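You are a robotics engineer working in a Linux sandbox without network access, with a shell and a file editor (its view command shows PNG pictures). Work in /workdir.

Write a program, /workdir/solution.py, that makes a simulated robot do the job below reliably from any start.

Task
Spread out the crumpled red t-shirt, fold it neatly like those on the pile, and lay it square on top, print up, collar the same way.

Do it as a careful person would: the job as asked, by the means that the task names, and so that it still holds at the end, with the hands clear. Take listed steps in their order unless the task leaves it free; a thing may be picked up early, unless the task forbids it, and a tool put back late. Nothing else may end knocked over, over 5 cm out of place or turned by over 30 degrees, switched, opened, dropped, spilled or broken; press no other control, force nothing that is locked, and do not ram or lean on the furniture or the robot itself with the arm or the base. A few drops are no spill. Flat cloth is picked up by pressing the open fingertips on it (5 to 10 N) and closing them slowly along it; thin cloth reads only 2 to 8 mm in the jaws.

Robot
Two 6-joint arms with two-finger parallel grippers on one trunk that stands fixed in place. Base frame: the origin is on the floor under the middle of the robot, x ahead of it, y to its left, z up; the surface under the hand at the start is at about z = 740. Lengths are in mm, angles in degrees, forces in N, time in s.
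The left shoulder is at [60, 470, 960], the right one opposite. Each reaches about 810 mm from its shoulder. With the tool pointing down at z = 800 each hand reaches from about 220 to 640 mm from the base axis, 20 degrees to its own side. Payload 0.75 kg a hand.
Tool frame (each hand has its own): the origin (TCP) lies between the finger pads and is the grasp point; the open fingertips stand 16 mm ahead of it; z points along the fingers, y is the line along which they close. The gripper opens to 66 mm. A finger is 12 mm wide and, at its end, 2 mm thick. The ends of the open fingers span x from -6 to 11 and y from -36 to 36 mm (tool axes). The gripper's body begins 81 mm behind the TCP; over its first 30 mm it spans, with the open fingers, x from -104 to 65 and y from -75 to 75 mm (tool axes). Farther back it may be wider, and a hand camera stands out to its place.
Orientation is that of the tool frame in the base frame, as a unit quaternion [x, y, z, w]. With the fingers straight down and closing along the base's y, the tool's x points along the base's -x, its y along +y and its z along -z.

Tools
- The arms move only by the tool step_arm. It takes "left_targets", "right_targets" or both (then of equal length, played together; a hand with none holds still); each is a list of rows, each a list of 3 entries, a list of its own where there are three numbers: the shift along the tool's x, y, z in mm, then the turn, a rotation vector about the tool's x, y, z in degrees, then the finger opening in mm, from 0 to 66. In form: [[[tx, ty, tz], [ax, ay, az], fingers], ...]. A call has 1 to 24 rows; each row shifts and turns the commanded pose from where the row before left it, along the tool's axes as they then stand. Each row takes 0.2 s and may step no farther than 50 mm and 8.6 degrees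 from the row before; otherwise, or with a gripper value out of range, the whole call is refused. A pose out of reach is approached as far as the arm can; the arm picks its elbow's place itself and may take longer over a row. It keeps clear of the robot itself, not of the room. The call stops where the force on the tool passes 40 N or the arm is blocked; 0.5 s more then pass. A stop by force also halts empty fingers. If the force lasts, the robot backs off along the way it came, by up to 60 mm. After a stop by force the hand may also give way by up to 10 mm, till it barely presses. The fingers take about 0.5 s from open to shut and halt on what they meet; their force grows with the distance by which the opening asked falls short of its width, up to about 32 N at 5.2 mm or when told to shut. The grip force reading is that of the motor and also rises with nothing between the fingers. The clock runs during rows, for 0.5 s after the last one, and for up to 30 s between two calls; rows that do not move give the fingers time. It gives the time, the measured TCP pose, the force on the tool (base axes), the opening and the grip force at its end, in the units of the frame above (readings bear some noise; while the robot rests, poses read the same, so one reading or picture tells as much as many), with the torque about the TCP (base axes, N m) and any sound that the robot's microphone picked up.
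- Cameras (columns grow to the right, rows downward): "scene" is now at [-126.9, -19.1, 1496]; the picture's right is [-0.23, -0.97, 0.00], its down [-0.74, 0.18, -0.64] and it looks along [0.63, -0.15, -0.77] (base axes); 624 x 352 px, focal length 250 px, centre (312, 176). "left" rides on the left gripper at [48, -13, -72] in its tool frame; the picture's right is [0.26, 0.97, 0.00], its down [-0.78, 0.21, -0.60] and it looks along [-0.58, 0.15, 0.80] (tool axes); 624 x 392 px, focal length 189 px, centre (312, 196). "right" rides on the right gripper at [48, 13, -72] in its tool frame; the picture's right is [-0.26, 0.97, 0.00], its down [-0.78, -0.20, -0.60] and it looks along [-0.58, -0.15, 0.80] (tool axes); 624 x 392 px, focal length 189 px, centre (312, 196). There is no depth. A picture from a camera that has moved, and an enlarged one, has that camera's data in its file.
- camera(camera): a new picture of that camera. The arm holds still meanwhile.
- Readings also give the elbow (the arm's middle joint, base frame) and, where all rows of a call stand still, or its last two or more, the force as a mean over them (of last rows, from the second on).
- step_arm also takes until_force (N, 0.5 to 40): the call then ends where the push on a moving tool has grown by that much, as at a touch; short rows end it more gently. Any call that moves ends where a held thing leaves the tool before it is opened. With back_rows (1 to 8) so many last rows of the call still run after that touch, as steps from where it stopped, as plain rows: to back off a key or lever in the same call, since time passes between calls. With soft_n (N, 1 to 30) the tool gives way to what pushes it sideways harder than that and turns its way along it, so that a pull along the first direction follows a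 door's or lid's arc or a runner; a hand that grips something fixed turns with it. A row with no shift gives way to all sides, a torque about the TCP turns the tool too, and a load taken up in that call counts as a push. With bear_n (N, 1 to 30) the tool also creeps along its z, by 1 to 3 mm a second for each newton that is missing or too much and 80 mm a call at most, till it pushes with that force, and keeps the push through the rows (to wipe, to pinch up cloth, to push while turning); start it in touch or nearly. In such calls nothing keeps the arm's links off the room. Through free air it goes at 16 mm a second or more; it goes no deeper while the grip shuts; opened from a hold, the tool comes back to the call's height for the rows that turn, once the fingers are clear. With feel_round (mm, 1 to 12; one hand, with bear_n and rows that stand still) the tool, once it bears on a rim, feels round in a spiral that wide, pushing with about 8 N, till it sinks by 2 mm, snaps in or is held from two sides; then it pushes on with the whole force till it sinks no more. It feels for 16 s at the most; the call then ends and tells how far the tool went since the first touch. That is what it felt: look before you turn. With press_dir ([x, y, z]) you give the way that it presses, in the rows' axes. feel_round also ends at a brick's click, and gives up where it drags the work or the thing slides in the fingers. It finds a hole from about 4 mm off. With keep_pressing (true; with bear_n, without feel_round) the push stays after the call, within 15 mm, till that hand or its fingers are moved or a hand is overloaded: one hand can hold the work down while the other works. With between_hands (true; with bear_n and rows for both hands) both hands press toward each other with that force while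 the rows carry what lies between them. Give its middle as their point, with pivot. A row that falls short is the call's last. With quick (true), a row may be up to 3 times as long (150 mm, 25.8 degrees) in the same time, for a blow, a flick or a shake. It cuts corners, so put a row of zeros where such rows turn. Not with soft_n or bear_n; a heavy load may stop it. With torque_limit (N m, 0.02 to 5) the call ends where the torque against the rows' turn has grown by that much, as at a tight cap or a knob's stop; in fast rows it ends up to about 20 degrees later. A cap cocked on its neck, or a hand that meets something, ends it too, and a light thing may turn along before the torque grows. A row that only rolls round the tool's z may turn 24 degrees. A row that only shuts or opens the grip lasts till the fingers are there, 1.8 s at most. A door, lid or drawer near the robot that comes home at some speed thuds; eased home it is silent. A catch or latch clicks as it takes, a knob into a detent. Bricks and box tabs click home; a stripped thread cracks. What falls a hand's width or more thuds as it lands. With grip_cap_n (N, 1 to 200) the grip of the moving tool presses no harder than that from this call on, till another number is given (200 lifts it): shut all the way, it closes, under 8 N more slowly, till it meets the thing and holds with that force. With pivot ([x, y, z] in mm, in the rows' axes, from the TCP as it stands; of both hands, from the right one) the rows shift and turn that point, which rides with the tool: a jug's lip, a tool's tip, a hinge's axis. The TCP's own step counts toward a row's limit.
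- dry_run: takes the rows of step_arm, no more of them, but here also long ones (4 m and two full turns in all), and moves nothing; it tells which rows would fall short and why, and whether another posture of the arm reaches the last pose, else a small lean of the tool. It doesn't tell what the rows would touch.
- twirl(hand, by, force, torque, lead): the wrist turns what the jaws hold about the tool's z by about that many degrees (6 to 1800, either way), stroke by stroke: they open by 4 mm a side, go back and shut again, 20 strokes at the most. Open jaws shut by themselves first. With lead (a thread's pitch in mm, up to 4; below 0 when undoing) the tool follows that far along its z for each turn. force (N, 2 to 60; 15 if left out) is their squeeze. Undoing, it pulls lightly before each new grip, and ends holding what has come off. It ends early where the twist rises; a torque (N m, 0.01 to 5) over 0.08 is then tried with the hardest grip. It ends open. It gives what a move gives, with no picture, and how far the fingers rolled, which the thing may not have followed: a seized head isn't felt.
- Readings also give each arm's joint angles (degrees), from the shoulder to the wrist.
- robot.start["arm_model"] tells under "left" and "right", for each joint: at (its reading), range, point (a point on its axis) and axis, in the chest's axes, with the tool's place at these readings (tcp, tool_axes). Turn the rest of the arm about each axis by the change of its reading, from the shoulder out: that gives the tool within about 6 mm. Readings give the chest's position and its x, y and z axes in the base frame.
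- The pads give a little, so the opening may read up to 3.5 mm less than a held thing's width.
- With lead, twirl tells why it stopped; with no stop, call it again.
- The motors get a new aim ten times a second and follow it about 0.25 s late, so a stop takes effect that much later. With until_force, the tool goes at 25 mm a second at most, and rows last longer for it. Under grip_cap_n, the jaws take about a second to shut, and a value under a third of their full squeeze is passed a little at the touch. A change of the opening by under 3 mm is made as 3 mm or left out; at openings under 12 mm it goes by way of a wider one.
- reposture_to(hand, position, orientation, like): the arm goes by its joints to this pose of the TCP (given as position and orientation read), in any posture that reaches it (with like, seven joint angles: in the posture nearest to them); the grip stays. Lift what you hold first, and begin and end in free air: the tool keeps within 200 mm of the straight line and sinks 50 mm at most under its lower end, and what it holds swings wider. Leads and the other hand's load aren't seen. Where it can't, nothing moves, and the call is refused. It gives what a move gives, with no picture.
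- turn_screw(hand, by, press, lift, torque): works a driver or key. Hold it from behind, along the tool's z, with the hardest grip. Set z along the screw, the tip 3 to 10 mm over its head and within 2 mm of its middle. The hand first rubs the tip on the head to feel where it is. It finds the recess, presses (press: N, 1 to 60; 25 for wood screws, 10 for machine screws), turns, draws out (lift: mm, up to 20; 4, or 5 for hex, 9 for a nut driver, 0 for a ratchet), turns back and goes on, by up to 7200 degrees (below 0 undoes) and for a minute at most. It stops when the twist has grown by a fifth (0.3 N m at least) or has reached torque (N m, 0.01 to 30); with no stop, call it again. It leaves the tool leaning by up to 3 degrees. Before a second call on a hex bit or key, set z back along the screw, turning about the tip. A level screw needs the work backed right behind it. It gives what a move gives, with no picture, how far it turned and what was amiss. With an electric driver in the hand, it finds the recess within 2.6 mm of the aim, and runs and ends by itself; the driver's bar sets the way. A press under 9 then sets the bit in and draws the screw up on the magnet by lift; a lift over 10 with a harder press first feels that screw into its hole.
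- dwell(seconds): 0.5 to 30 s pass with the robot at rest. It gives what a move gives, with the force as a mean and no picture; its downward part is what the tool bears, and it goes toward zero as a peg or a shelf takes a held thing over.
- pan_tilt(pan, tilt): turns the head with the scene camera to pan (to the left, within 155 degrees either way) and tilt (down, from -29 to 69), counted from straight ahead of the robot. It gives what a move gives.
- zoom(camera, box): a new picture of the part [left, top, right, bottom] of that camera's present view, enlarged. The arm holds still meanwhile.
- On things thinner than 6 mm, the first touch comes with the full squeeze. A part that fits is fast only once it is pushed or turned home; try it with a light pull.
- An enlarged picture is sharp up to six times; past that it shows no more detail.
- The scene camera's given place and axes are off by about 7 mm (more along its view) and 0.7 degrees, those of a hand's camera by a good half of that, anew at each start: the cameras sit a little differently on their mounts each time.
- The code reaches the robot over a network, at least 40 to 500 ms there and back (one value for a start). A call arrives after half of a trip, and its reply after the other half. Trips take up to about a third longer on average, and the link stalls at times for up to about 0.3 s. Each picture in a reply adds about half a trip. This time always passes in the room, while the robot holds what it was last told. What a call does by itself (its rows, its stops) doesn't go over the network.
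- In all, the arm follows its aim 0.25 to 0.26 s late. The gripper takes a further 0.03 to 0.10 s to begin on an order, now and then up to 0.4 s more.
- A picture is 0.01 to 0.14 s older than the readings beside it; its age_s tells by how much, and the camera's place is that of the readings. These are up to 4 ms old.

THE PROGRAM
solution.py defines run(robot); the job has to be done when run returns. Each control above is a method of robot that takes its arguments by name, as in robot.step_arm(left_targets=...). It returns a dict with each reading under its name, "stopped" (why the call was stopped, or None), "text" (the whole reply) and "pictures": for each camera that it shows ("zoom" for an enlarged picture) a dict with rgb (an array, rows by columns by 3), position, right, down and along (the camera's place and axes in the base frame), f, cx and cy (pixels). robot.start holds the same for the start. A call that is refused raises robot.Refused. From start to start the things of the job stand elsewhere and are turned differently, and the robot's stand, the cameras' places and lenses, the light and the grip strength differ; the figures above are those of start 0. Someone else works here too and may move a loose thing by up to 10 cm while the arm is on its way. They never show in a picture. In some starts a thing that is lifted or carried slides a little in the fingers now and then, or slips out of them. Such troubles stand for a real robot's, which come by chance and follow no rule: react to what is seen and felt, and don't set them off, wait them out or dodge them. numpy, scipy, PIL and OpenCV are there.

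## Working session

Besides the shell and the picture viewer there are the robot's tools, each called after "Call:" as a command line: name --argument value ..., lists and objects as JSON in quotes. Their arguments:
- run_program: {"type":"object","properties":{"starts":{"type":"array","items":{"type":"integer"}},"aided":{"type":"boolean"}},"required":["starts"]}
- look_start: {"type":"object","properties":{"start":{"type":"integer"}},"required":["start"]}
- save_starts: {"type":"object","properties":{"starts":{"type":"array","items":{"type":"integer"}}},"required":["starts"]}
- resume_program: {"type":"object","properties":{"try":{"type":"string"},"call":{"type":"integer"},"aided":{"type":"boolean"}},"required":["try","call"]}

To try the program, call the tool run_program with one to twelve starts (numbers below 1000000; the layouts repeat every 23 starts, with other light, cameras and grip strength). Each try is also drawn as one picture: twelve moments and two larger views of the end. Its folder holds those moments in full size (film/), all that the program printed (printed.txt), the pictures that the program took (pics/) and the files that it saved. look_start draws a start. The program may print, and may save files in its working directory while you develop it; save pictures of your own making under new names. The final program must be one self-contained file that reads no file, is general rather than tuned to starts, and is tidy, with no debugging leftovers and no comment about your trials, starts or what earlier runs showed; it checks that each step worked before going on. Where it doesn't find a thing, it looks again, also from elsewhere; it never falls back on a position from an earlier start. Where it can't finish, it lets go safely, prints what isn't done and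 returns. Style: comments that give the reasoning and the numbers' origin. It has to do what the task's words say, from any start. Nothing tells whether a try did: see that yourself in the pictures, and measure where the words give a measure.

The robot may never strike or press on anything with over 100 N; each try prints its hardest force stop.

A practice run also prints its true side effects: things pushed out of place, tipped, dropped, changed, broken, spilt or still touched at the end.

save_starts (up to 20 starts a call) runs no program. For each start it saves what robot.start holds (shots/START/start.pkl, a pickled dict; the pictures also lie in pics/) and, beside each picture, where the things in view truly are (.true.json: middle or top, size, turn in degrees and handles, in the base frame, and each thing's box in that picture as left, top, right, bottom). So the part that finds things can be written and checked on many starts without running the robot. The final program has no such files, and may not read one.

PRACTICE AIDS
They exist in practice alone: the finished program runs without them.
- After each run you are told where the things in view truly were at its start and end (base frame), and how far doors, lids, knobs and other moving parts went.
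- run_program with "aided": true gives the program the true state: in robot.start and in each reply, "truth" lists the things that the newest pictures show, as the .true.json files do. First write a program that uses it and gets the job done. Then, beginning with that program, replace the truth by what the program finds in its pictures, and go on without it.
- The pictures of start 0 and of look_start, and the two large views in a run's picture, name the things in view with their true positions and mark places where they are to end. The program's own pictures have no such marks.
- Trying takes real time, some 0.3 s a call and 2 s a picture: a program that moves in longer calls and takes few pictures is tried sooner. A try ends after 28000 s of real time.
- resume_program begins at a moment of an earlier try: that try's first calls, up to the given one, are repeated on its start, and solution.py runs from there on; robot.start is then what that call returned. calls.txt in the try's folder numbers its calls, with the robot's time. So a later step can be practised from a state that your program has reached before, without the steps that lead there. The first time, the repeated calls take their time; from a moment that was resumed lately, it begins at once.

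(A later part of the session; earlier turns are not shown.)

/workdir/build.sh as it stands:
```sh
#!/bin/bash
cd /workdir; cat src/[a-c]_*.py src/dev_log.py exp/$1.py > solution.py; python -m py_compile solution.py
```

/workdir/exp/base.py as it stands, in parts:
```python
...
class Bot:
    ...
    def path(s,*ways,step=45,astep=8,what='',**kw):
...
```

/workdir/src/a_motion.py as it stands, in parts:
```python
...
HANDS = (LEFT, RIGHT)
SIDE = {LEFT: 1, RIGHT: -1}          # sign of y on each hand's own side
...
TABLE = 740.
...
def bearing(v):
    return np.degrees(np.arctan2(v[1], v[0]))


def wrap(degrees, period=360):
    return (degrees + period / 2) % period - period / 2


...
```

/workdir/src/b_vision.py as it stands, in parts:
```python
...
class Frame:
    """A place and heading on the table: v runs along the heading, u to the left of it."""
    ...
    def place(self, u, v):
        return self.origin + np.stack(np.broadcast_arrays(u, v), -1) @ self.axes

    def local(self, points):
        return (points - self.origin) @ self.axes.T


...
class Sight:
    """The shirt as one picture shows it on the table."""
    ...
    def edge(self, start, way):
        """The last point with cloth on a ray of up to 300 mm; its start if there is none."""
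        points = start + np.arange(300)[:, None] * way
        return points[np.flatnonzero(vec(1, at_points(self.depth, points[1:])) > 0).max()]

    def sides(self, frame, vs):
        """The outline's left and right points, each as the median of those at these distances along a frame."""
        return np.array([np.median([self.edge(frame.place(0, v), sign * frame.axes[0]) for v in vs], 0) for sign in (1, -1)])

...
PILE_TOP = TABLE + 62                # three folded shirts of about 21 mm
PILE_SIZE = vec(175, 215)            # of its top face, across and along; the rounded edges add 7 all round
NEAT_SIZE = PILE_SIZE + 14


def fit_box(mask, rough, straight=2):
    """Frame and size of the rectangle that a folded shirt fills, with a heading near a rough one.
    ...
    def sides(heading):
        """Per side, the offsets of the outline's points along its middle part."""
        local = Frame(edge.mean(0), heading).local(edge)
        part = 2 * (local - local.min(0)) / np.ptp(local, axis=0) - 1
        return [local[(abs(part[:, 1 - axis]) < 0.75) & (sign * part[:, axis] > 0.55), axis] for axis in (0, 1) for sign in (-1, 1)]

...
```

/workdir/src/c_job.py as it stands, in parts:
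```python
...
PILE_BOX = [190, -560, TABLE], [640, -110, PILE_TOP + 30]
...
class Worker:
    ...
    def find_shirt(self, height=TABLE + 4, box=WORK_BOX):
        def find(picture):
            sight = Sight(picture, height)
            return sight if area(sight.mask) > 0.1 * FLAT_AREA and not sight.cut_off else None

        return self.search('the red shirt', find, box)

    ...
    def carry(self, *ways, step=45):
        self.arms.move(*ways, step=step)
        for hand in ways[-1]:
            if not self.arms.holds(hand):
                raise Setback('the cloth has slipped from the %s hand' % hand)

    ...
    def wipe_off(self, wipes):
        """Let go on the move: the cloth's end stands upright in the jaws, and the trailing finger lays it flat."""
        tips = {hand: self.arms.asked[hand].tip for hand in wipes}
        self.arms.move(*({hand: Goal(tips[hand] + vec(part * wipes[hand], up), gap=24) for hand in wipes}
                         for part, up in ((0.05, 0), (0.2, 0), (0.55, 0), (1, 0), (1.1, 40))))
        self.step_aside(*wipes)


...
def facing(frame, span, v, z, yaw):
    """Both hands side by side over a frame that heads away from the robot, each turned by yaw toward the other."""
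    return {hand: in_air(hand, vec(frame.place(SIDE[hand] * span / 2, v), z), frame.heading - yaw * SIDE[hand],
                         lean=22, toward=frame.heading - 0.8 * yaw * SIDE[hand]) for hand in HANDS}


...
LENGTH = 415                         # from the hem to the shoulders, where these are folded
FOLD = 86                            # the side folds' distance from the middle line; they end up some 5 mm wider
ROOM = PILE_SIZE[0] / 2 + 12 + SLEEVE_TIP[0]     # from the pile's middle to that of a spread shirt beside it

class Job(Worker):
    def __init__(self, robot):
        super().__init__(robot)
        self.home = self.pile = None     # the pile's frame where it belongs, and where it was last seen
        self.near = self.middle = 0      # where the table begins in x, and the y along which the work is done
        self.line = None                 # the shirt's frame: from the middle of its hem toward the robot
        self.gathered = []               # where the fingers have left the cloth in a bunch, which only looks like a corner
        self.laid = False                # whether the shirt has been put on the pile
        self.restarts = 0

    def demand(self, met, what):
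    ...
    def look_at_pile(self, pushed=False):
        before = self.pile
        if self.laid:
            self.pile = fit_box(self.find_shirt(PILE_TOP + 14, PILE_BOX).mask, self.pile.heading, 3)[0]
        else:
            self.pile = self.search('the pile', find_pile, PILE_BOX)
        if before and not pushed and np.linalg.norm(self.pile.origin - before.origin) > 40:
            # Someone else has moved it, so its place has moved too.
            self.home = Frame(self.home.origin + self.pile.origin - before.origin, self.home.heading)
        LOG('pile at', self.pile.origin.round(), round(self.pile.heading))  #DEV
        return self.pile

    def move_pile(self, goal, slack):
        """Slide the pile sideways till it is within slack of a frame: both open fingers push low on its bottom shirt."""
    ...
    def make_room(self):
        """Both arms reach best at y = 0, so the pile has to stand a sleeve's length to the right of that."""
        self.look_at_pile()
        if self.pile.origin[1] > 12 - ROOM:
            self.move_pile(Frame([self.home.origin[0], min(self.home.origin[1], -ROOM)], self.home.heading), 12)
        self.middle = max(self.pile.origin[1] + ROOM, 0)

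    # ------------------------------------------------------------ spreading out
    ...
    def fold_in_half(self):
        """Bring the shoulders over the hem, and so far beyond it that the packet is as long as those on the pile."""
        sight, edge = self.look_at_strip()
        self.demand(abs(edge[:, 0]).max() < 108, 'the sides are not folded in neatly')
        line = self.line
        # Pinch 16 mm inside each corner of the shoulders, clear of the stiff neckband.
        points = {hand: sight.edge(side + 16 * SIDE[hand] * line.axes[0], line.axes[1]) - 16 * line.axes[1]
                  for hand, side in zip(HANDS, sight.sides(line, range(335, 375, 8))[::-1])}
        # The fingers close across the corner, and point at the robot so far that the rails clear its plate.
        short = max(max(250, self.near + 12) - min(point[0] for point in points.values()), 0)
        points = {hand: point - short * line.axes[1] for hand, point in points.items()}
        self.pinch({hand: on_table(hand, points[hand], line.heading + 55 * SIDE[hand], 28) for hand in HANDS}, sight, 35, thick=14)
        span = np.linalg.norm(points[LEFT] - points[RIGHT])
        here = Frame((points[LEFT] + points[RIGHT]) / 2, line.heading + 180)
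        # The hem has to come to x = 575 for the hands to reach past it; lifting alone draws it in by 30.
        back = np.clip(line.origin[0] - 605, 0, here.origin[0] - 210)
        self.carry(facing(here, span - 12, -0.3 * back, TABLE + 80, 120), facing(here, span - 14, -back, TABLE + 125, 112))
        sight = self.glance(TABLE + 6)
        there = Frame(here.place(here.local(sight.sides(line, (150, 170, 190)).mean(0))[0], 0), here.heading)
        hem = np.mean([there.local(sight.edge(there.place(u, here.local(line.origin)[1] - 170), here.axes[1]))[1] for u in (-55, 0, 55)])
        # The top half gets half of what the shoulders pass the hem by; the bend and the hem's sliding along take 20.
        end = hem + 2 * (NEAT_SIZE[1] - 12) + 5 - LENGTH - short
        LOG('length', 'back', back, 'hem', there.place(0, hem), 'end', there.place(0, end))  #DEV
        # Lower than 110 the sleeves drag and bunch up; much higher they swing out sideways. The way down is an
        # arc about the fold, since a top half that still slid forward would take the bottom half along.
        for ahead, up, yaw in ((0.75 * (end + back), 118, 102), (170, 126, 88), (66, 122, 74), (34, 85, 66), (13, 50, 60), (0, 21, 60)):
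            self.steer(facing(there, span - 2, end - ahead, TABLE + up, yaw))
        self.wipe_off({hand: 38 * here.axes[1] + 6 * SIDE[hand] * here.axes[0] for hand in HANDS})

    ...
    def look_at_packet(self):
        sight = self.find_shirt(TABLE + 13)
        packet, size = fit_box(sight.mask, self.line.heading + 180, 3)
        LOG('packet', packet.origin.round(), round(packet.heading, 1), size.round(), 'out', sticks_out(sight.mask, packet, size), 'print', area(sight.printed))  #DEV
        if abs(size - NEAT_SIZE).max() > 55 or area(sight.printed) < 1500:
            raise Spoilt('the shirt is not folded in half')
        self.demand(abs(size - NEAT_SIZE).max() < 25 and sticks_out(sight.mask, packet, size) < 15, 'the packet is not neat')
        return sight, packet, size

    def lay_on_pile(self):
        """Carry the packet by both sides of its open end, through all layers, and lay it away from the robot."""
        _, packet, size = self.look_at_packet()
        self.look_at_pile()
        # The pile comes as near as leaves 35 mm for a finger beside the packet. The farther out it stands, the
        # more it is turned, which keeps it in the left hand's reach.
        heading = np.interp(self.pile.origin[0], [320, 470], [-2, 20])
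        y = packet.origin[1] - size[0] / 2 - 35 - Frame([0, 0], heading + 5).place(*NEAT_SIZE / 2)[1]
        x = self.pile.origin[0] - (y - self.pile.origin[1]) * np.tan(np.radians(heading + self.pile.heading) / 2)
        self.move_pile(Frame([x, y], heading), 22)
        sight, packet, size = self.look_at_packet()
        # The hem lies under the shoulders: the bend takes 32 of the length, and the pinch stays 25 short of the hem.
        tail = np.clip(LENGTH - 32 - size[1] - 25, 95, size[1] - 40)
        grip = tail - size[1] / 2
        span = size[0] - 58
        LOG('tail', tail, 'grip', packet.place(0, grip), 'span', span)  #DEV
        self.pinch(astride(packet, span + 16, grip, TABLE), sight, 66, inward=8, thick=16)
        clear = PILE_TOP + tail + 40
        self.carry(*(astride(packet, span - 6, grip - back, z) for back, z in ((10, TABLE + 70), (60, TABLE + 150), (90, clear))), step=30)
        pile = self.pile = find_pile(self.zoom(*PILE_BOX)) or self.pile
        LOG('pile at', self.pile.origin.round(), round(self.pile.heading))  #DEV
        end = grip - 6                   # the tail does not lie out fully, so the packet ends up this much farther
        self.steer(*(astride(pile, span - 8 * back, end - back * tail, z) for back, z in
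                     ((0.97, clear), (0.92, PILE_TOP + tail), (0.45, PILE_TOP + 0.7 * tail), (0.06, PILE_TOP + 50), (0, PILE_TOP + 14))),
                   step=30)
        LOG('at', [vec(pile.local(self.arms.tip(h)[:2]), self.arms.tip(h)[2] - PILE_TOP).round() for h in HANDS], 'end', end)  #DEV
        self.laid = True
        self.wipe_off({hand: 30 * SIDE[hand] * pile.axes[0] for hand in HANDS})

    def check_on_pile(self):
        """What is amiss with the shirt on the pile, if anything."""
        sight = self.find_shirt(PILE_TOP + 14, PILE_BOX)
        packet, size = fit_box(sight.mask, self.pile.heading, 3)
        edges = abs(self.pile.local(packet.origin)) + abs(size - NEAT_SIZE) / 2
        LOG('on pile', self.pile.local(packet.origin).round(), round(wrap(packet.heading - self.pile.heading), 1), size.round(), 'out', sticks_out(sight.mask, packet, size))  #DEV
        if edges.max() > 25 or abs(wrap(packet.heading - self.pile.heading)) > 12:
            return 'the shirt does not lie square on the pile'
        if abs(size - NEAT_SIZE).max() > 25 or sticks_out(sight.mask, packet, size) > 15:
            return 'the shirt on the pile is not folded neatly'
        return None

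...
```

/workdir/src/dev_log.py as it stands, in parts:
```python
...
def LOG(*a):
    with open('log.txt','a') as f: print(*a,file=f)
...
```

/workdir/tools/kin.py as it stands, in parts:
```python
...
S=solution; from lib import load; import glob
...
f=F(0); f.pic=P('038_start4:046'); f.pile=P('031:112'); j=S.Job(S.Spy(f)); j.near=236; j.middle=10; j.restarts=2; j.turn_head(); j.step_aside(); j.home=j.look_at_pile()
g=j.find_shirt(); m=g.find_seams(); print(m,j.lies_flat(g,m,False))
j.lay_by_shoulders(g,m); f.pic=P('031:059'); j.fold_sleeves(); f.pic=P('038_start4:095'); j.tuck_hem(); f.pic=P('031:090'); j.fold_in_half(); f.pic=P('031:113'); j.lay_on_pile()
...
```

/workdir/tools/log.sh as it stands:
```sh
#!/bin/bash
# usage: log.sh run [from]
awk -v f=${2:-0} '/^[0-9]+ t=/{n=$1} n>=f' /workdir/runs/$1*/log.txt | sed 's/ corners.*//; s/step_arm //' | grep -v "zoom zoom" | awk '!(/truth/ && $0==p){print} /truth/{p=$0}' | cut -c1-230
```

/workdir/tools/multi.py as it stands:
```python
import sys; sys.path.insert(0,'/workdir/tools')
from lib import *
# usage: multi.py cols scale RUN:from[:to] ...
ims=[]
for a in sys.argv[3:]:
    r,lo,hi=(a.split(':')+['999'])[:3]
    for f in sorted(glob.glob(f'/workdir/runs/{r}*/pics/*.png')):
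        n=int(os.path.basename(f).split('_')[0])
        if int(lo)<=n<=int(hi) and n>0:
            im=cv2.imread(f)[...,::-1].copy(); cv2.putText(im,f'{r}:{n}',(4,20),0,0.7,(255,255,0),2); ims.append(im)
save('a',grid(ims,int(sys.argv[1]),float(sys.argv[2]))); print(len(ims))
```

View /workdir/view/b.png

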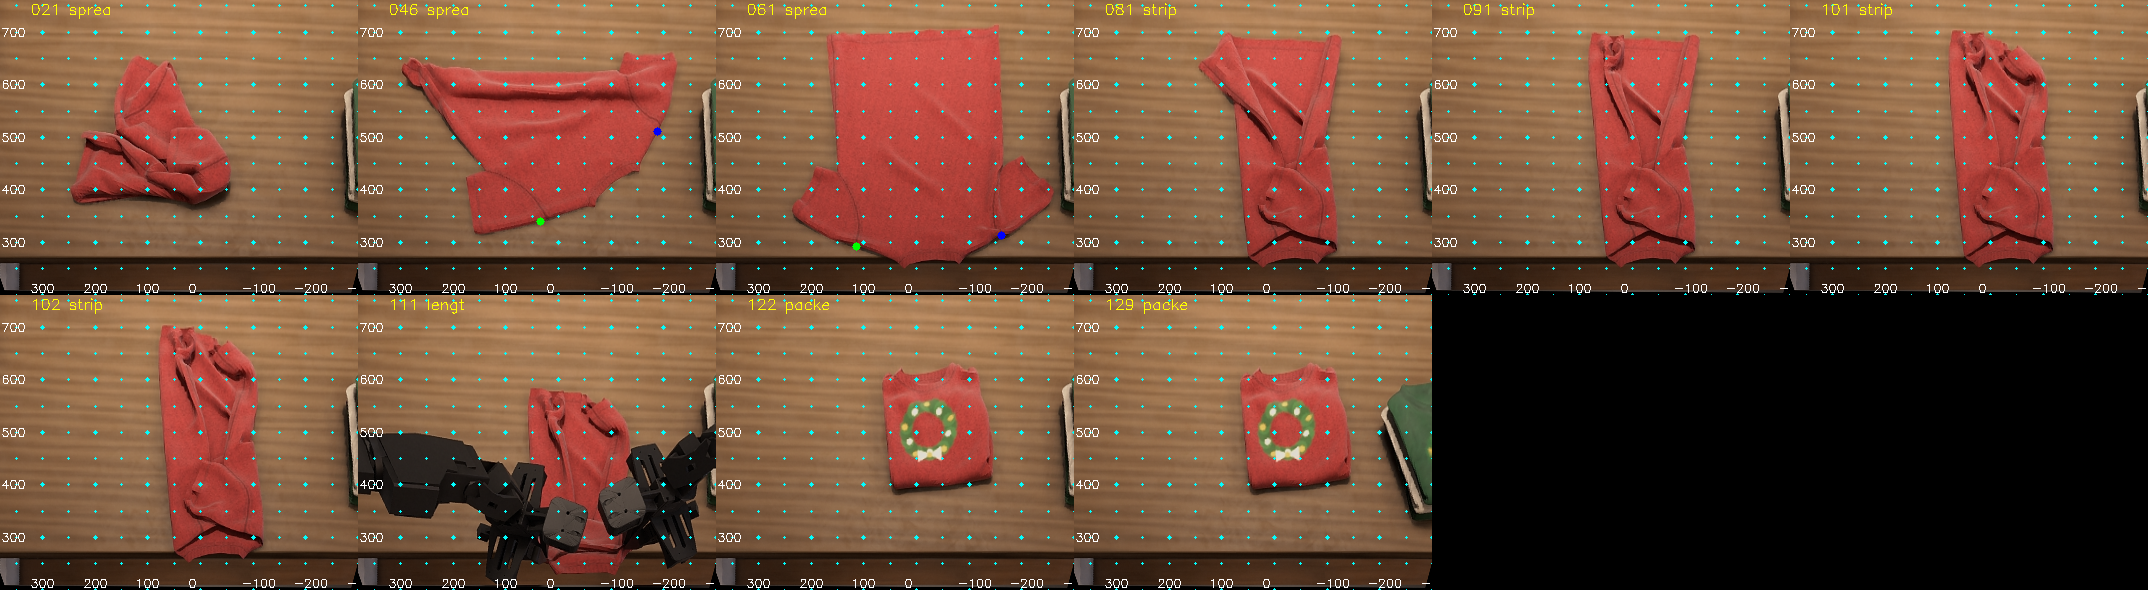

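View /workdir/view/a.png

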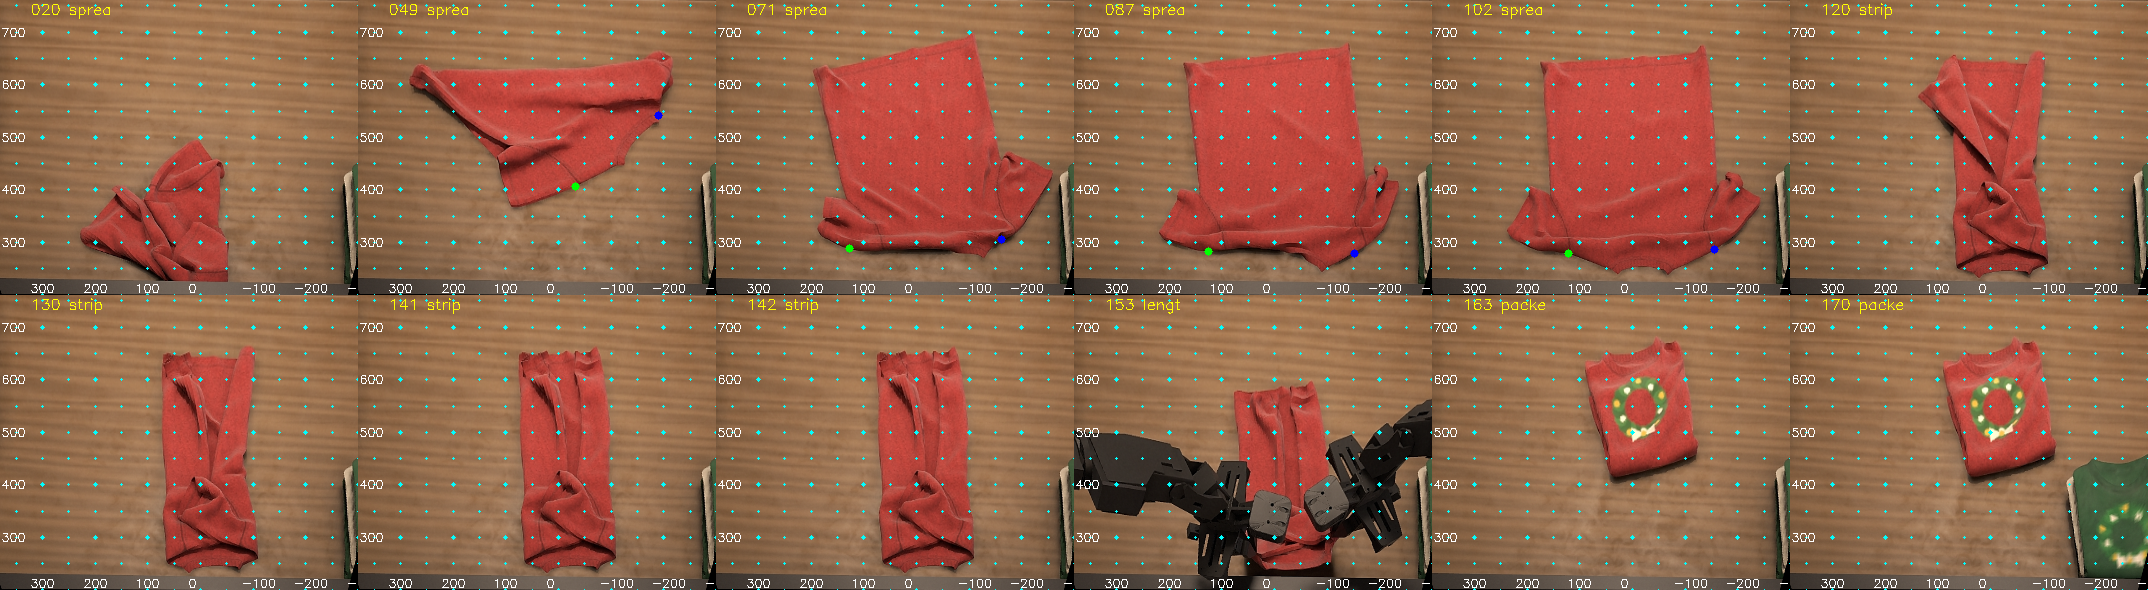

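```bash
cd /workdir && tools/log.sh 043_start7 104 | cut -c1-190; tools/log.sh 043_start16 146 | cut -c1-190; grep truth runs/043_start16/log.txt | tail -1;  ls runs/043_start7/pics | grep png | tail -12; ls runs/043_start16/pics | grep png | tail; python tools/multi.py 4 0.75 043_start7:131 043_start16:172
```

```text
     truth [[567, -7, 752], [543, -57, 756], [519, -21, 745], [532, -89, 765]] neck [613, -13, 742] open 0.28 top 775.0
packet [500. -40.] 5.3 [194. 216.] out 4.236255632917164 print 3740.0
demand the packet is not neat True
tail 142.28424913729873 grip [534.29886822 -36.50960565] span 136.3296549291834
105 t=187.6 real=4 pinch<lay_on_pile | l [526, 41, 805] F[-5, 5, 3] gap 65.9/0 | r [543, -113, 805] F[-9, -6, 2] gap 65.9/0
107 t=189.2 real=4 press_and_shut<pinch | l [527, 39, 761] F[-7, 9, 4] gap 65.9/0 | r [545, -109, 766] F[2, 1, 3] gap 65.9/0
108 t=190.3 real=18 press_and_shut<pinch | l [527, 38, 754] F[-8, 9, 5] gap 65.9/0 | r [544, -109, 757] F[2, 0, 2] gap 65.9/0
     truth [[567, -7, 753], [543, -57, 755], [519, -21, 745], [532, -90, 760]] neck [613, -13, 742] open 0.28 top 773.0
109 t=191.2 real=18 press_and_shut<pinch | l [529, 36, 754] F[-12, 12, 11] gap 65.9/1 | r [545, -108, 754] F[-3, -3, 12] gap 65.9/0
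     truth [[567, -8, 753], [543, -57, 754], [519, -21, 745], [533, -90, 758]] neck [614, -14, 742] open 0.28 top 773.0
110 t=193.1 real=53 press_and_shut<pinch | l [529, 20, 747] F[-6, 4, 9] gap 8.6/31 | r [546, -98, 750] F[-6, -3, 11] gap 5.0/31
     truth [[570, -18, 754], [546, -62, 752], [520, -27, 745], [535, -96, 746]] neck [616, -22, 742] open 0.25 top 781.0
111 t=196.1 real=66 carry<lay_on_pile | l [438, 21, 960] F[1, -2, -5] gap 8.3/31 | r [451, -110, 964] F[0, 0, -5] gap 5.0/31
     truth [[482, -13, 937], [455, -76, 941], [434, -28, 939], [441, -105, 958]] neck [515, -33, 926] open 0.21 top 993.0
     truth [[482, -14, 937], [454, -76, 941], [433, -28, 939], [440, -104, 958]] neck [515, -33, 926] open 0.2 top 993.0
pile at [ 453. -318.] 21
113 t=199.8 real=50 carry<steer | l [308, -234, 1009] F[8, -15, -1] gap 7.9/32 | r [371, -389, 1005] F[-1, 25, 3] gap 5.4/31
     truth [[362, -263, 991], [363, -349, 990], [330, -307, 991], [351, -363, 999]] neck [391, -284, 974] open 0.21 top 1032.0
114 t=201.5 real=27 carry<steer | l [314, -246, 949] F[7, -12, 0] gap 7.9/31 | r [377, -409, 949] F[-7, 25, 6] gap 6.8/31
     truth [[368, -276, 932], [372, -367, 937], [339, -323, 933], [357, -374, 941]] neck [397, -299, 917] open 0.2 top 972.0
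115 t=202.8 real=16 carry<steer | l [374, -232, 903] F[2, 0, 0] gap 7.9/31 | r [440, -391, 898] F[-17, 20, 2] gap 6.5/31
     truth [[429, -259, 885], [434, -350, 886], [401, -307, 885], [419, -356, 891]] neck [458, -281, 870] open 0.2 top 925.0
116 t=204.2 real=16 carry<steer | l [423, -210, 857] F[6, -13, 2] gap 7.9/31 | r [494, -367, 851] F[-18, 18, 3] gap 6.5/30
     truth [[479, -235, 840], [487, -326, 839], [452, -284, 838], [472, -332, 843]] neck [509, -255, 825] open 0.25 top 879.0
117 t=205.4 real=21 carry<steer | l [428, -199, 824] F[9, -21, 0] gap 7.9/31 | r [501, -357, 816] F[-21, 22, 6] gap 6.8/31
     truth [[485, -227, 816], [492, -316, 810], [457, -274, 806], [478, -322, 811]] neck [520, -242, 805] open 0.27 top 849.0
at [array([120.,  20.,  22.]), array([-54.,  30.,  14.])] end 28.426373705948095
118 t=207.1 real=35 wipe_off<lay_on_pile | l [417, -156, 819] F[4, -13, -7] gap 24.1/0 | r [526, -423, 836] F[-2, 1, -6] gap 24.1/0
     truth [[484, -216, 816], [490, -305, 811], [455, -265, 807], [475, -312, 814]] neck [525, -215, 806] open 0.29 top 839.0
119 t=211.3 real=13 step_aside<wipe_off | l [297, 465, 970] F[1, 0, -5] gap 40.0/0 | r [304, -469, 978] F[8, -1, 1] gap 40.0/0
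     truth [[484, -216, 816], [490, -305, 811], [455, -265, 807], [475, -312, 813]] neck [525, -215, 806] open 0.29 top 839.0
on pile [39. -8.] 7.5 [223. 210.] out 9.999827276657996
121 t=215.3 real=11 move_pile<finish | r [413, -201, 786] F[1, 3, 4] gap 65.9/0
     truth [[483, -210, 814], [490, -305, 811], [455, -264, 807], [476, -306, 814]] neck [524, -206, 808] open 0.28 top 840.0
122 t=217.8 real=77 move_pile<finish | r [456, -219, 762] F[-10, -10, 3] gap 65.9/0
     truth [[522, -259, 811], [505, -355, 811], [482, -307, 807], [493, -347, 814]] neck [566, -262, 807] open 0.28 top 838.0
123 t=222.2 real=17 move_pile<finish | r [304, -468, 977] F[8, 1, 1] gap 40.0/0
pile at [ 457. -317.] 10
125 t=226.4 real=4 move_pile<finish | r [438, -195, 781] F[2, 2, 4] gap 65.9/0
126 t=229.2 real=49 move_pile<finish | r [458, -245, 763] F[-8, -8, 1] gap 65.9/0
     truth [[530, -284, 811], [506, -379, 811], [486, -330, 807], [495, -370, 814]] neck [574, -290, 808] open 0.27 top 838.0
127 t=233.3 real=24 move_pile<finish | r [302, -466, 977] F[6, 0, -1] gap 40.0/0
     truth [[529, -284, 811], [506, -379, 811], [486, -330, 807], [495, -370, 814]] neck [574, -290, 808] open 0.27 top 838.0
pile at [ 461. -339.] 7
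146 t=224.8 real=12 press_and_shut<pinch | l [532, 54, 753] F[-8, 7, 4] gap 65.7/0 | r [581, -84, 756] F[-9, -6, 10] gap 65.9/0
     truth [[567, 11, 752], [594, -30, 747], [541, -8, 750], [582, -37, 752]] neck [647, 7, 742] open 0.29 top 776.0
147 t=225.6 real=13 press_and_shut<pinch | l [535, 51, 752] F[-8, 8, 11] gap 65.3/0 | r [581, -84, 756] F[-13, -8, 10] gap 65.9/0
     truth [[568, 11, 752], [594, -30, 747], [541, -8, 751], [582, -37, 752]] neck [647, 6, 742] open 0.29 top 776.0
148 t=226.9 real=37 press_and_shut<pinch | l [538, 43, 742] F[-7, 8, 7] gap 16.8/2 | r [586, -76, 754] F[-5, -5, 11] gap 8.0/15
     truth [[577, 0, 749], [602, -35, 747], [550, -17, 747], [590, -45, 752]] neck [653, -2, 742] open 0.27 top 777.0
149 t=227.7 real=20 press_and_shut<pinch | l [537, 39, 744] F[1, -1, 7] gap 6.7/24 | r [586, -76, 754] F[-5, -4, 10] gap 8.0/15
     truth [[576, 0, 750], [602, -35, 748], [550, -16, 746], [590, -45, 752]] neck [651, 0, 742] open 0.26 top 780.0
150 t=230.5 real=37 carry<lay_on_pile | l [446, 25, 951] F[0, -1, -6] gap 6.3/22 | r [487, -93, 952] F[0, 0, -6] gap 7.3/12
     truth [[487, -15, 935], [511, -56, 925], [458, -32, 928], [497, -67, 935]] neck [534, -28, 901] open 0.2 top 987.0
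     truth [[487, -15, 935], [510, -56, 925], [458, -32, 928], [496, -67, 935]] neck [533, -28, 901] open 0.2 top 987.0
pile at [ 304. -244.] 6
152 t=233.8 real=39 carry<steer | l [180, -193, 992] F[2, 16, -4] gap 6.3/23 | r [210, -315, 998] F[5, 7, 3] gap 7.3/13
     truth [[214, -240, 982], [240, -282, 977], [187, -259, 974], [225, -292, 985]] neck [256, -259, 944] open 0.2 top 1025.0
153 t=235.2 real=15 carry<steer | l [180, -197, 936] F[1, 7, -1] gap 6.3/22 | r [211, -320, 941] F[-2, 2, 6] gap 7.3/13
     truth [[213, -243, 925], [239, -286, 920], [186, -262, 917], [224, -295, 928]] neck [257, -263, 888] open 0.19 top 969.0
154 t=236.4 real=15 carry<steer | l [243, -184, 897] F[-3, 16, -2] gap 6.3/23 | r [270, -312, 890] F[-8, 0, 0] gap 7.3/12
     truth [[274, -234, 882], [295, -277, 866], [245, -249, 872], [279, -285, 874]] neck [311, -251, 839] open 0.21 top 931.0
155 t=237.6 real=24 carry<steer | l [295, -179, 854] F[-3, 12, 0] gap 6.3/22 | r [325, -308, 854] F[-7, 0, 2] gap 7.3/13
     truth [[327, -229, 838], [347, -272, 826], [297, -242, 829], [331, -279, 834]] neck [351, -249, 805] open 0.22 top 888.0
156 t=238.6 real=22 carry<steer | l [304, -180, 824] F[1, -5, 3] gap 6.1/22 | r [339, -308, 819] F[-7, -2, 4] gap 7.3/13
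     truth [[336, -227, 817], [356, -266, 810], [308, -240, 807], [341, -276, 814]] neck [355, -248, 804] open 0.23 top 859.0
at [array([60., 16., 22.]), array([-62.,  20.,  17.])] end 15.495947907357461
157 t=240.2 real=37 wipe_off<lay_on_pile | l [300, -144, 836] F[4, -15, -3] gap 24.1/0 | r [340, -342, 847] F[-1, 1, -7] gap 24.4/0
     truth [[336, -213, 814], [355, -257, 811], [305, -226, 809], [339, -262, 817]] neck [355, -237, 804] open 0.25 top 855.0
158 t=244.0 real=15 step_aside<wipe_off | l [287, 471, 977] F[-4, 0, -4] gap 40.1/0 | r [308, -471, 973] F[-1, -1, -6] gap 40.3/0
     truth [[336, -213, 814], [355, -257, 811], [305, -226, 809], [339, -262, 817]] neck [355, -237, 804] open 0.25 top 854.0
on pile [ 12. -15.] -6.0 [180. 196.] out 6.070239318024235
160 t=247.7 real=4 move_pile<finish | r [304, -124, 785] F[2, 3, 3] gap 65.9/0
161 t=250.6 real=44 move_pile<finish | r [325, -213, 763] F[-4, -8, 3] gap 65.9/0
     truth [[353, -311, 814], [370, -356, 811], [322, -322, 809], [353, -360, 817]] neck [371, -336, 804] open 0.26 top 854.0
162 t=254.6 real=6 move_pile<finish | r [307, -470, 973] F[-2, 1, -5] gap 39.9/0
pile at [ 298. -329.] 1
     truth [[353, -311, 814], [370, -356, 811], [322, -322, 809], [353, -360, 817]] neck [371, -336, 804] open 0.26 top 854.0 corners [[422, -408, 822], [370, -238, 811], [197, -245, 810], [217, -421, 824]]
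102_zoom.png
105_zoom.png
111_zoom.png
122_zoom.png
123_zoom.png
128_zoom.png
129_zoom.png
131_zoom.png
138_zoom.png
148_zoom.png
152_zoom.png
157_zoom.png
145_zoom.png
153_zoom.png
163_zoom.png
164_zoom.png
169_zoom.png
170_zoom.png
172_zoom.png
180_zoom.png
189_zoom.png
194_zoom.png
9
```

View /workdir/view/a.png

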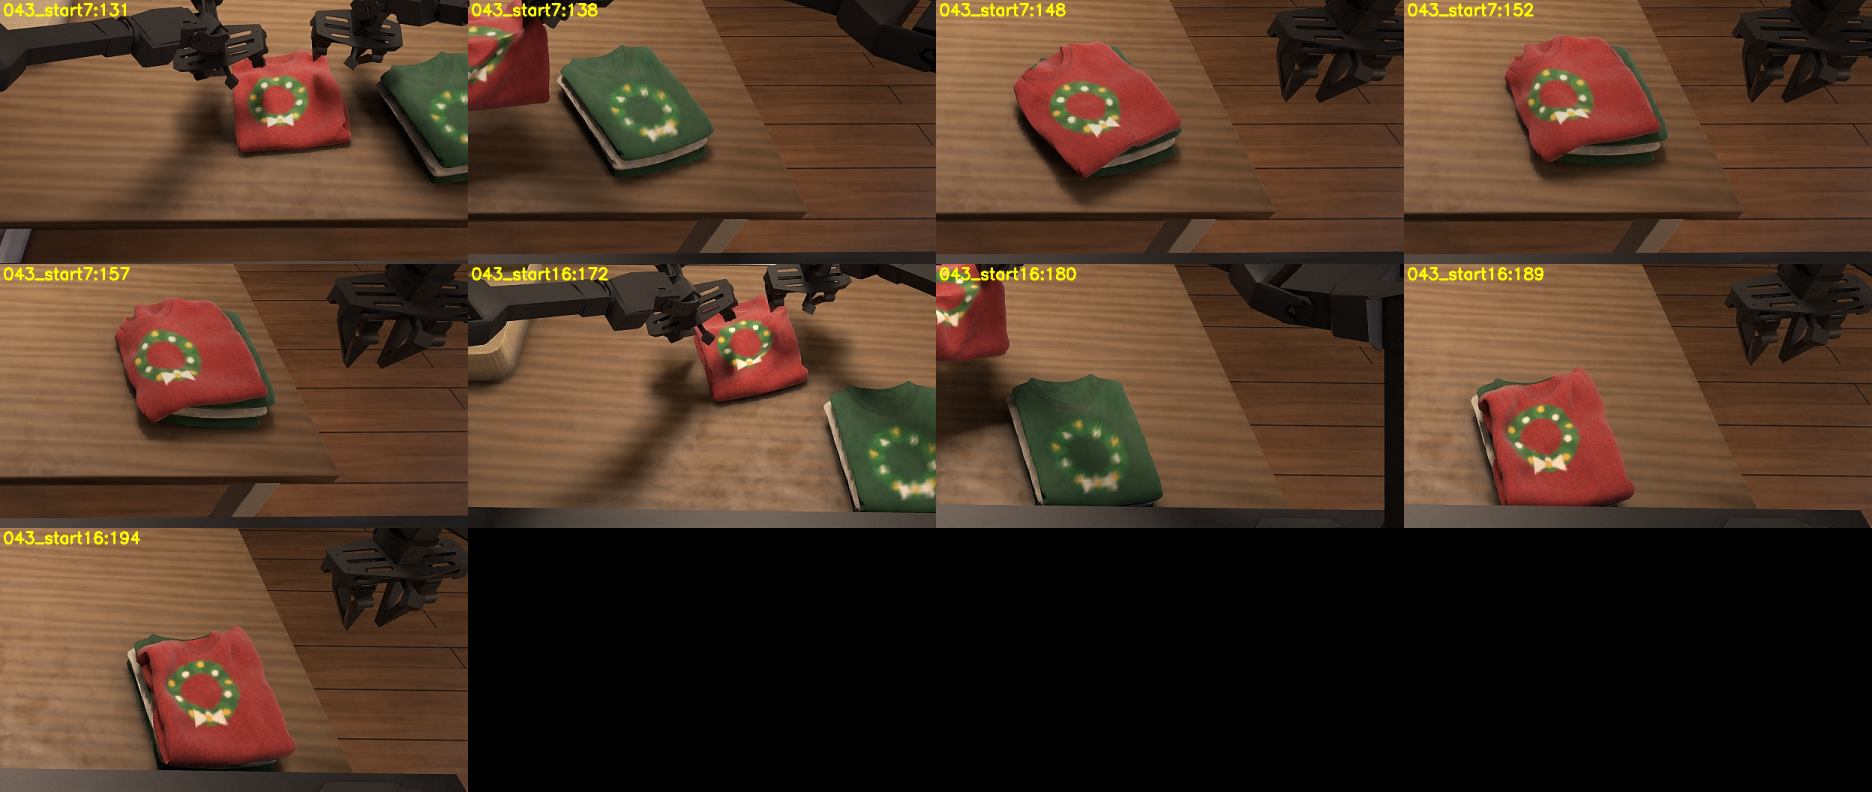

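```bash
cd /workdir && python - <<'EOF'
p='src/c_job.py'; s=open(p).read()
def rep(a,b):
    global s
    assert a in s, a
    s=s.replace(a,b)
def cut(a,b,new=''):
    global s
    i=s.index(a); j=s.index(b,i); s=s[:i]+new+s[j:]
rep('''        """Both arms reach best at y = 0, so the pile has to stand a sleeve's length to the right of that."""
        self.look_at_pile()
        if self.pile.origin[1] > 12 - ROOM:
            self.move_pile(Frame([self.home.origin[0], min(self.home.origin[1], -ROOM)], self.home.heading), 12)
        self.middle = max(self.pile.origin[1] + ROOM, 0)
''','''        """The pile has to stand a sleeve's length to the right of where the work is done."""
        self.look_at_pile()
        if self.pile.origin[1] > MIDDLE + 14 - ROOM:
            self.move_pile(Frame([self.home.origin[0], min(self.home.origin[1], MIDDLE - ROOM)], self.home.heading), 14)
        self.middle = max(self.pile.origin[1] + ROOM, MIDDLE)
''')
rep("ROOM = PILE_SIZE[0]","MIDDLE = 20                          # y of the work: both arms reach well there, and the pile can come near\nROOM = PILE_SIZE[0]")
rep('''        self.carry(facing(here, span - 12, -0.3 * back, TABLE + 80, 120), facing(here, span - 14, -back, TABLE + 125, 112))
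''','''        lifted = Frame(here.place(np.clip(MIDDLE - here.place(0, -back)[1], -0.4 * back, 0.4 * back), -back), here.heading)
        self.carry(facing(here, span - 12, -0.3 * back, TABLE + 80, 120), facing(lifted, span - 14, 0, TABLE + 125, 112))
''')
cut("        there = Frame(here.place(here.local(sight.sides","        LOG('length'",'''        # What still lies on the table has swung after the hands, and the top half is laid along it.
        far = here.local(line.origin)[1] - back - 30
        low, high = (sight.sides(here, far - np.array(ups)).mean(0) for ups in ((30, 45, 60), (130, 145, 160)))
        heading = here.heading + np.clip(wrap(bearing(low - high) - here.heading), -12, 12) / 2
        there = Frame((low + high) / 2, heading)
        hem = np.mean([there.local(sight.edge(there.place(u, 0), there.axes[1]))[1] for u in (-55, 0, 55)])
        # The top half gets half of what the shoulders pass the hem by; the bend and the hem's sliding along take 20.
        end = hem + 2 * (NEAT_SIZE[1] - 16) - LENGTH - short
''')
rep("'end', there.place(0, end))","'end', there.place(0, end), 'heading', here.heading, bearing(low - high))")
rep("((0.75 * (end + back), 118, 102),","((0.75 * (end - there.local(lifted.origin)[1]), 118, 102),")
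rep("self.wipe_off({hand: 38 * here.axes[1] + 6 * SIDE[hand] * here.axes[0] for hand in HANDS})","self.wipe_off({hand: 38 * there.axes[1] + 6 * SIDE[hand] * there.axes[0] for hand in HANDS})")
cut("        # The pile comes as near as leaves 35","        sight, packet, size = self.look_at_packet()\n        # The hem lies",'''        # The pile comes as near as leaves 28 mm for a finger beside the packet. It is steered toward x = 380 on
        # the way: farther out the left hand does not reach it, and nearer the hands would meet the robot's plate.
        heading = np.interp(self.pile.origin[0], [320, 470], [-12, 20])
        y = packet.origin[1] - size[0] / 2 - 28 - Frame([0, 0], abs(heading) + 3).place(*NEAT_SIZE / 2)[1]
        y = min(y, -215)
        x = self.pile.origin[0] - (y - self.pile.origin[1]) * np.tan(np.radians(heading))
        self.move_pile(Frame([x, y], heading), 16)
''')
rep("and the pinch stays 25 short of the hem.\n        tail = np.clip(LENGTH - 32 - size[1] - 25, 95, size[1] - 40)","and the pinch stays 20 short of the hem.\n        tail = np.clip(LENGTH - 32 - size[1] - 20, 95, size[1] - 45)")
rep('''            self.pile = fit_box(self.find_shirt(PILE_TOP + 14, PILE_BOX).mask, self.pile.heading, 3)[0]
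''','''            packet = self.look_on_pile()[1]      # the shirt hides the pile and rides on it
            self.pile = Frame(packet.place(*self.beneath.origin), packet.heading + self.beneath.heading)
''')
rep('''    def check_on_pile(self):
        """What is amiss with the shirt on the pile, if anything."""
        sight = self.find_shirt(PILE_TOP + 14, PILE_BOX)
        packet, size = fit_box(sight.mask, self.pile.heading, 3)
''','''    def look_on_pile(self):
        sight = self.find_shirt(PILE_TOP + 18, PILE_BOX)
        return sight, *fit_box(sight.mask, self.pile.heading, 3)

    def check_on_pile(self):
        """What is amiss with the shirt on the pile, if anything."""
        sight, packet, size = self.look_on_pile()
        self.beneath = self.beneath or Frame(packet.local(self.pile.origin), self.pile.heading - packet.heading)
''')
rep("        self.restarts = 0\n","        self.beneath = None              # the pile's frame within that of the shirt on it\n        self.restarts = 0\n")
rep("size - NEAT_SIZE","size - SEEN_SIZE")
s=s.replace("abs(size - SEEN_SIZE)","abs(size - SEEN_SIZE)")
open(p,'w').write(s)
p='src/b_vision.py'; s=open(p).read()
rep("NEAT_SIZE = PILE_SIZE + 14\n","NEAT_SIZE = PILE_SIZE + 14\nSEEN_SIZE = NEAT_SIZE - [0, 14]      # up to the middle of the collar, where fit_box puts the far side\n")
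open(p,'w').write(s)
EOF
sed -i 's/m=g.find_seams(); print(m,j.lies_flat(g,m,False))/m=g.find_seams(); print(m,j.lies_flat(g,False))/' tools/kin.py; cat tools/kin.py;  ./build.sh full && python tools/kin.py 2>&1 | tail -42 | cut -c1-200
python - <<'EOF'
import sys; sys.path.insert(0,'/workdir/tools'); from looks import *
# check the new hem-half measurement on recorded pictures
for a,o,h,back in (('043_start7:111',(683,-1),184.8,78),('043_start16:153',(645,9),185.2,40),('042_start12:171',(645,1),184.5,40)):
    g=S.Sight(pic(a),746); line=S.Frame(o,h); here=S.Frame(line.place(0,395),h+180)
    far = here.local(line.origin)[1] - back - 30
    W=[g.sides(here, far - np.array(ups)) for ups in ((30, 45, 60), (130, 145, 160))]
    print(a,[w.round().tolist() for w in W],S.bearing(W[0].mean(0)-W[1].mean(0)))
EOF
```

```text
import sys; sys.argv=['x','0']; sys.path.insert(0,'/workdir/tools')
exec(open('/workdir/tools/fake.py').read().replace("solution.run(Fake(int(sys.argv[1])))",""))
S=solution; from lib import load; import glob
def P(a): return load(glob.glob('/workdir/runs/'+a.replace(':','*/pics/')+'*.png')[0])
class F(Fake):
    def zoom(s,**k):
        who=[]; fr=sys._getframe(1)
        while fr: who.append(fr.f_code.co_name); fr=fr.f_back
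        return {'pictures':{'zoom':s.pile if 'look_at_pile' in who or who[3]=='lay_on_pile' or who[2]=='lay_on_pile' else s.pic}}
    def step_arm(s,**k):
        r=Fake.step_arm(s,**k)
        for h in S.HANDS: r[h+'_contact_force']=[0,0,8 if r[h+'_position'][2]<765 else 0]; r[h+'_grip_force']=30*(r[h+'_finger_gap']<3)
        return r
f=F(0); f.pic=P('038_start4:046'); f.pile=P('031:112'); j=S.Job(S.Spy(f)); j.near=236; j.middle=10; j.restarts=2; j.turn_head(); j.step_aside(); j.home=j.look_at_pile()
g=j.find_shirt(); m=g.find_seams(); print(m,j.lies_flat(g,False))
j.lay_by_shoulders(g,m); f.pic=P('031:059'); j.fold_sleeves(); f.pic=P('038_start4:095'); j.tuck_hem(); f.pic=P('031:090'); j.fold_in_half(); f.pic=P('031:113'); j.lay_on_pile()
f.pic=f.pile=P('031:135'); j.finish()
print(open('log.txt').read())
68 t=105.8 real=0 step_arm press_and_shut<pinch | l [271, 111, 750] F[0, 0, 8] gap 35.0/0 | r [266, -42, 748] F[0, 0, 8] gap 35.0/0
69 t=107.1 real=0 step_arm press_and_shut<pinch | l [271, 111, 748] F[0, 0, 8] gap 2.3/30 | r [266, -42, 746] F[0, 0, 8] gap 2.3/30
70 t=108.6 real=0 step_arm carry<fold_in_half | l [220, 89, 865] F[0, 0, 0] gap 2.3/30 | r [231, -49, 865] F[0, 0, 0] gap 2.3/30
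71 t= real=0 zoom zoom<glance
length back 43.828481368212124 hem [652.76568751  48.81471801] end [663.7495138   49.41100648] heading 4.288707355261579 1.9261230040485473
72 t=110.1 real=0 step_arm carry<steer | l [331, 107, 858] F[0, 0, 0] gap 2.3/30 | r [339, -44, 858] F[0, 0, 0] gap 2.3/30
73 t=111.8 real=0 step_arm carry<steer | l [490, 115, 866] F[0, 0, 0] gap 2.3/30 | r [498, -35, 866] F[0, 0, 0] gap 2.3/30
74 t=113.3 real=0 step_arm carry<steer | l [594, 121, 862] F[0, 0, 0] gap 2.3/30 | r [602, -29, 862] F[0, 0, 0] gap 2.3/30
75 t=114.4 real=0 step_arm carry<steer | l [626, 123, 825] F[0, 0, 0] gap 2.3/30 | r [634, -27, 825] F[0, 0, 0] gap 2.3/30
76 t=115.5 real=0 step_arm carry<steer | l [647, 124, 790] F[0, 0, 0] gap 2.3/30 | r [655, -26, 790] F[0, 0, 0] gap 2.3/30
77 t=116.6 real=0 step_arm carry<steer | l [660, 124, 761] F[0, 0, 0] gap 2.3/30 | r [644, -26, 761] F[0, 0, 0] gap 2.3/30
78 t=118.5 real=0 step_arm wipe_off<fold_in_half | l [701, 133, 801] F[0, 0, 0] gap 24.0/0 | r [682, -33, 801] F[0, 0, 0] gap 24.0/0
79 t=122.4 real=0 step_arm step_aside<wipe_off | l [300, 470, 980] F[0, 0, 0] gap 40.0/0 | r [300, -470, 980] F[0, 0, 0] gap 40.0/0
80 t= real=0 zoom zoom<search
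packet [572.  41.] 6.3 [180. 218.] out 3.943382593947561 print 3688.0
demand the packet is not neat True
81 t= real=0 zoom zoom<search
pile at [ 349. -222.] 12
82 t= real=0 zoom zoom<search
packet [572.  41.] 6.3 [180. 218.] out 3.943382593947561 print 3688.0
demand the packet is not neat True
tail 144.59173420133743 grip [606.9012632   45.28288587] span 121.59850271811834
83 t=125.9 real=0 step_arm pinch<lay_on_pile | l [599, 114, 800] F[0, 0, 0] gap 66.0/0 | r [614, -23, 800] F[0, 0, 0] gap 66.0/0
84 t= real=0 zoom zoom<glance
85 t=127.0 real=0 step_arm press_and_shut<pinch | l [599, 114, 763] F[0, 0, 0] gap 66.0/0 | r [614, -23, 760] F[0, 0, 0] gap 66.0/0
86 t=127.9 real=0 step_arm press_and_shut<pinch | l [599, 114, 751] F[0, 0, 0] gap 66.0/0 | r [614, -23, 748] F[0, 0, 8] gap 66.0/0
87 t=128.8 real=0 step_arm press_and_shut<pinch | l [599, 114, 740] F[0, 0, 8] gap 66.0/0 | r [614, -23, 750] F[0, 0, 8] gap 66.0/0
88 t=130.1 real=0 step_arm press_and_shut<pinch | l [599, 106, 729] F[0, 0, 8] gap 2.3/30 | r [614, -15, 741] F[0, 0, 8] gap 2.3/30
89 t=133.0 real=0 step_arm carry<lay_on_pile | l [511, 93, 987] F[0, 0, 0] gap 2.3/30 | r [524, -22, 987] F[0, 0, 0] gap 2.3/30
90 t= real=0 zoom zoom<lay_on_pile
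pile at [ 349. -222.] 12
91 t=136.5 real=0 step_arm carry<steer | l [229, -189, 987] F[0, 0, 0] gap 2.3/30 | r [252, -300, 987] F[0, 0, 0] gap 2.3/30
92 t=137.6 real=0 step_arm carry<steer | l [236, -187, 947] F[0, 0, 0] gap 2.3/30 | r [260, -299, 947] F[0, 0, 0] gap 2.3/30
93 t=138.9 real=0 step_arm carry<steer | l [302, -171, 903] F[0, 0, 0] gap 2.3/30 | r [327, -287, 903] F[0, 0, 0] gap 2.3/30
94 t=140.2 real=0 step_arm carry<steer | l [357, -158, 852] F[0, 0, 0] gap 2.3/30 | r [382, -277, 852] F[0, 0, 0] gap 2.3/30
95 t=141.3 real=0 step_arm carry<steer | l [366, -156, 816] F[0, 0, 0] gap 2.3/30 | r [391, -275, 816] F[0, 0, 0] gap 2.3/30
at [array([61., 29., 14.]), array([-61.,  29.,  14.])] end 29.387601302006146
96 t=143.0 real=0 step_arm wipe_off<lay_on_pile | l [359, -124, 856] F[0, 0, 0] gap 24.0/0 | r [397, -307, 856] F[0, 0, 0] gap 24.0/0
97 t=146.9 real=0 step_arm step_aside<wipe_off | l [300, 470, 980] F[0, 0, 0] gap 40.0/0 | r [300, -470, 980] F[0, 0, 0] gap 40.0/0
98 t= real=0 zoom zoom<search
on pile [ 7. 11.] 4.5 [191. 207.] out 4.264659970396835

043_start7:111 [[[524.0, 58.0], [539.0, -111.0]], [[427.0, 29.0], [440.0, -133.0]]] 14.524694197686497
043_start16:153 [[[524.0, 74.0], [538.0, -88.0]], [[425.0, 53.0], [439.0, -102.0]]] 10.17433143603316
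042_start12:171 [[[523.0, 91.0], [538.0, -103.0]], [[424.0, 64.0], [438.0, -107.0]]] 8.789153328819015
```

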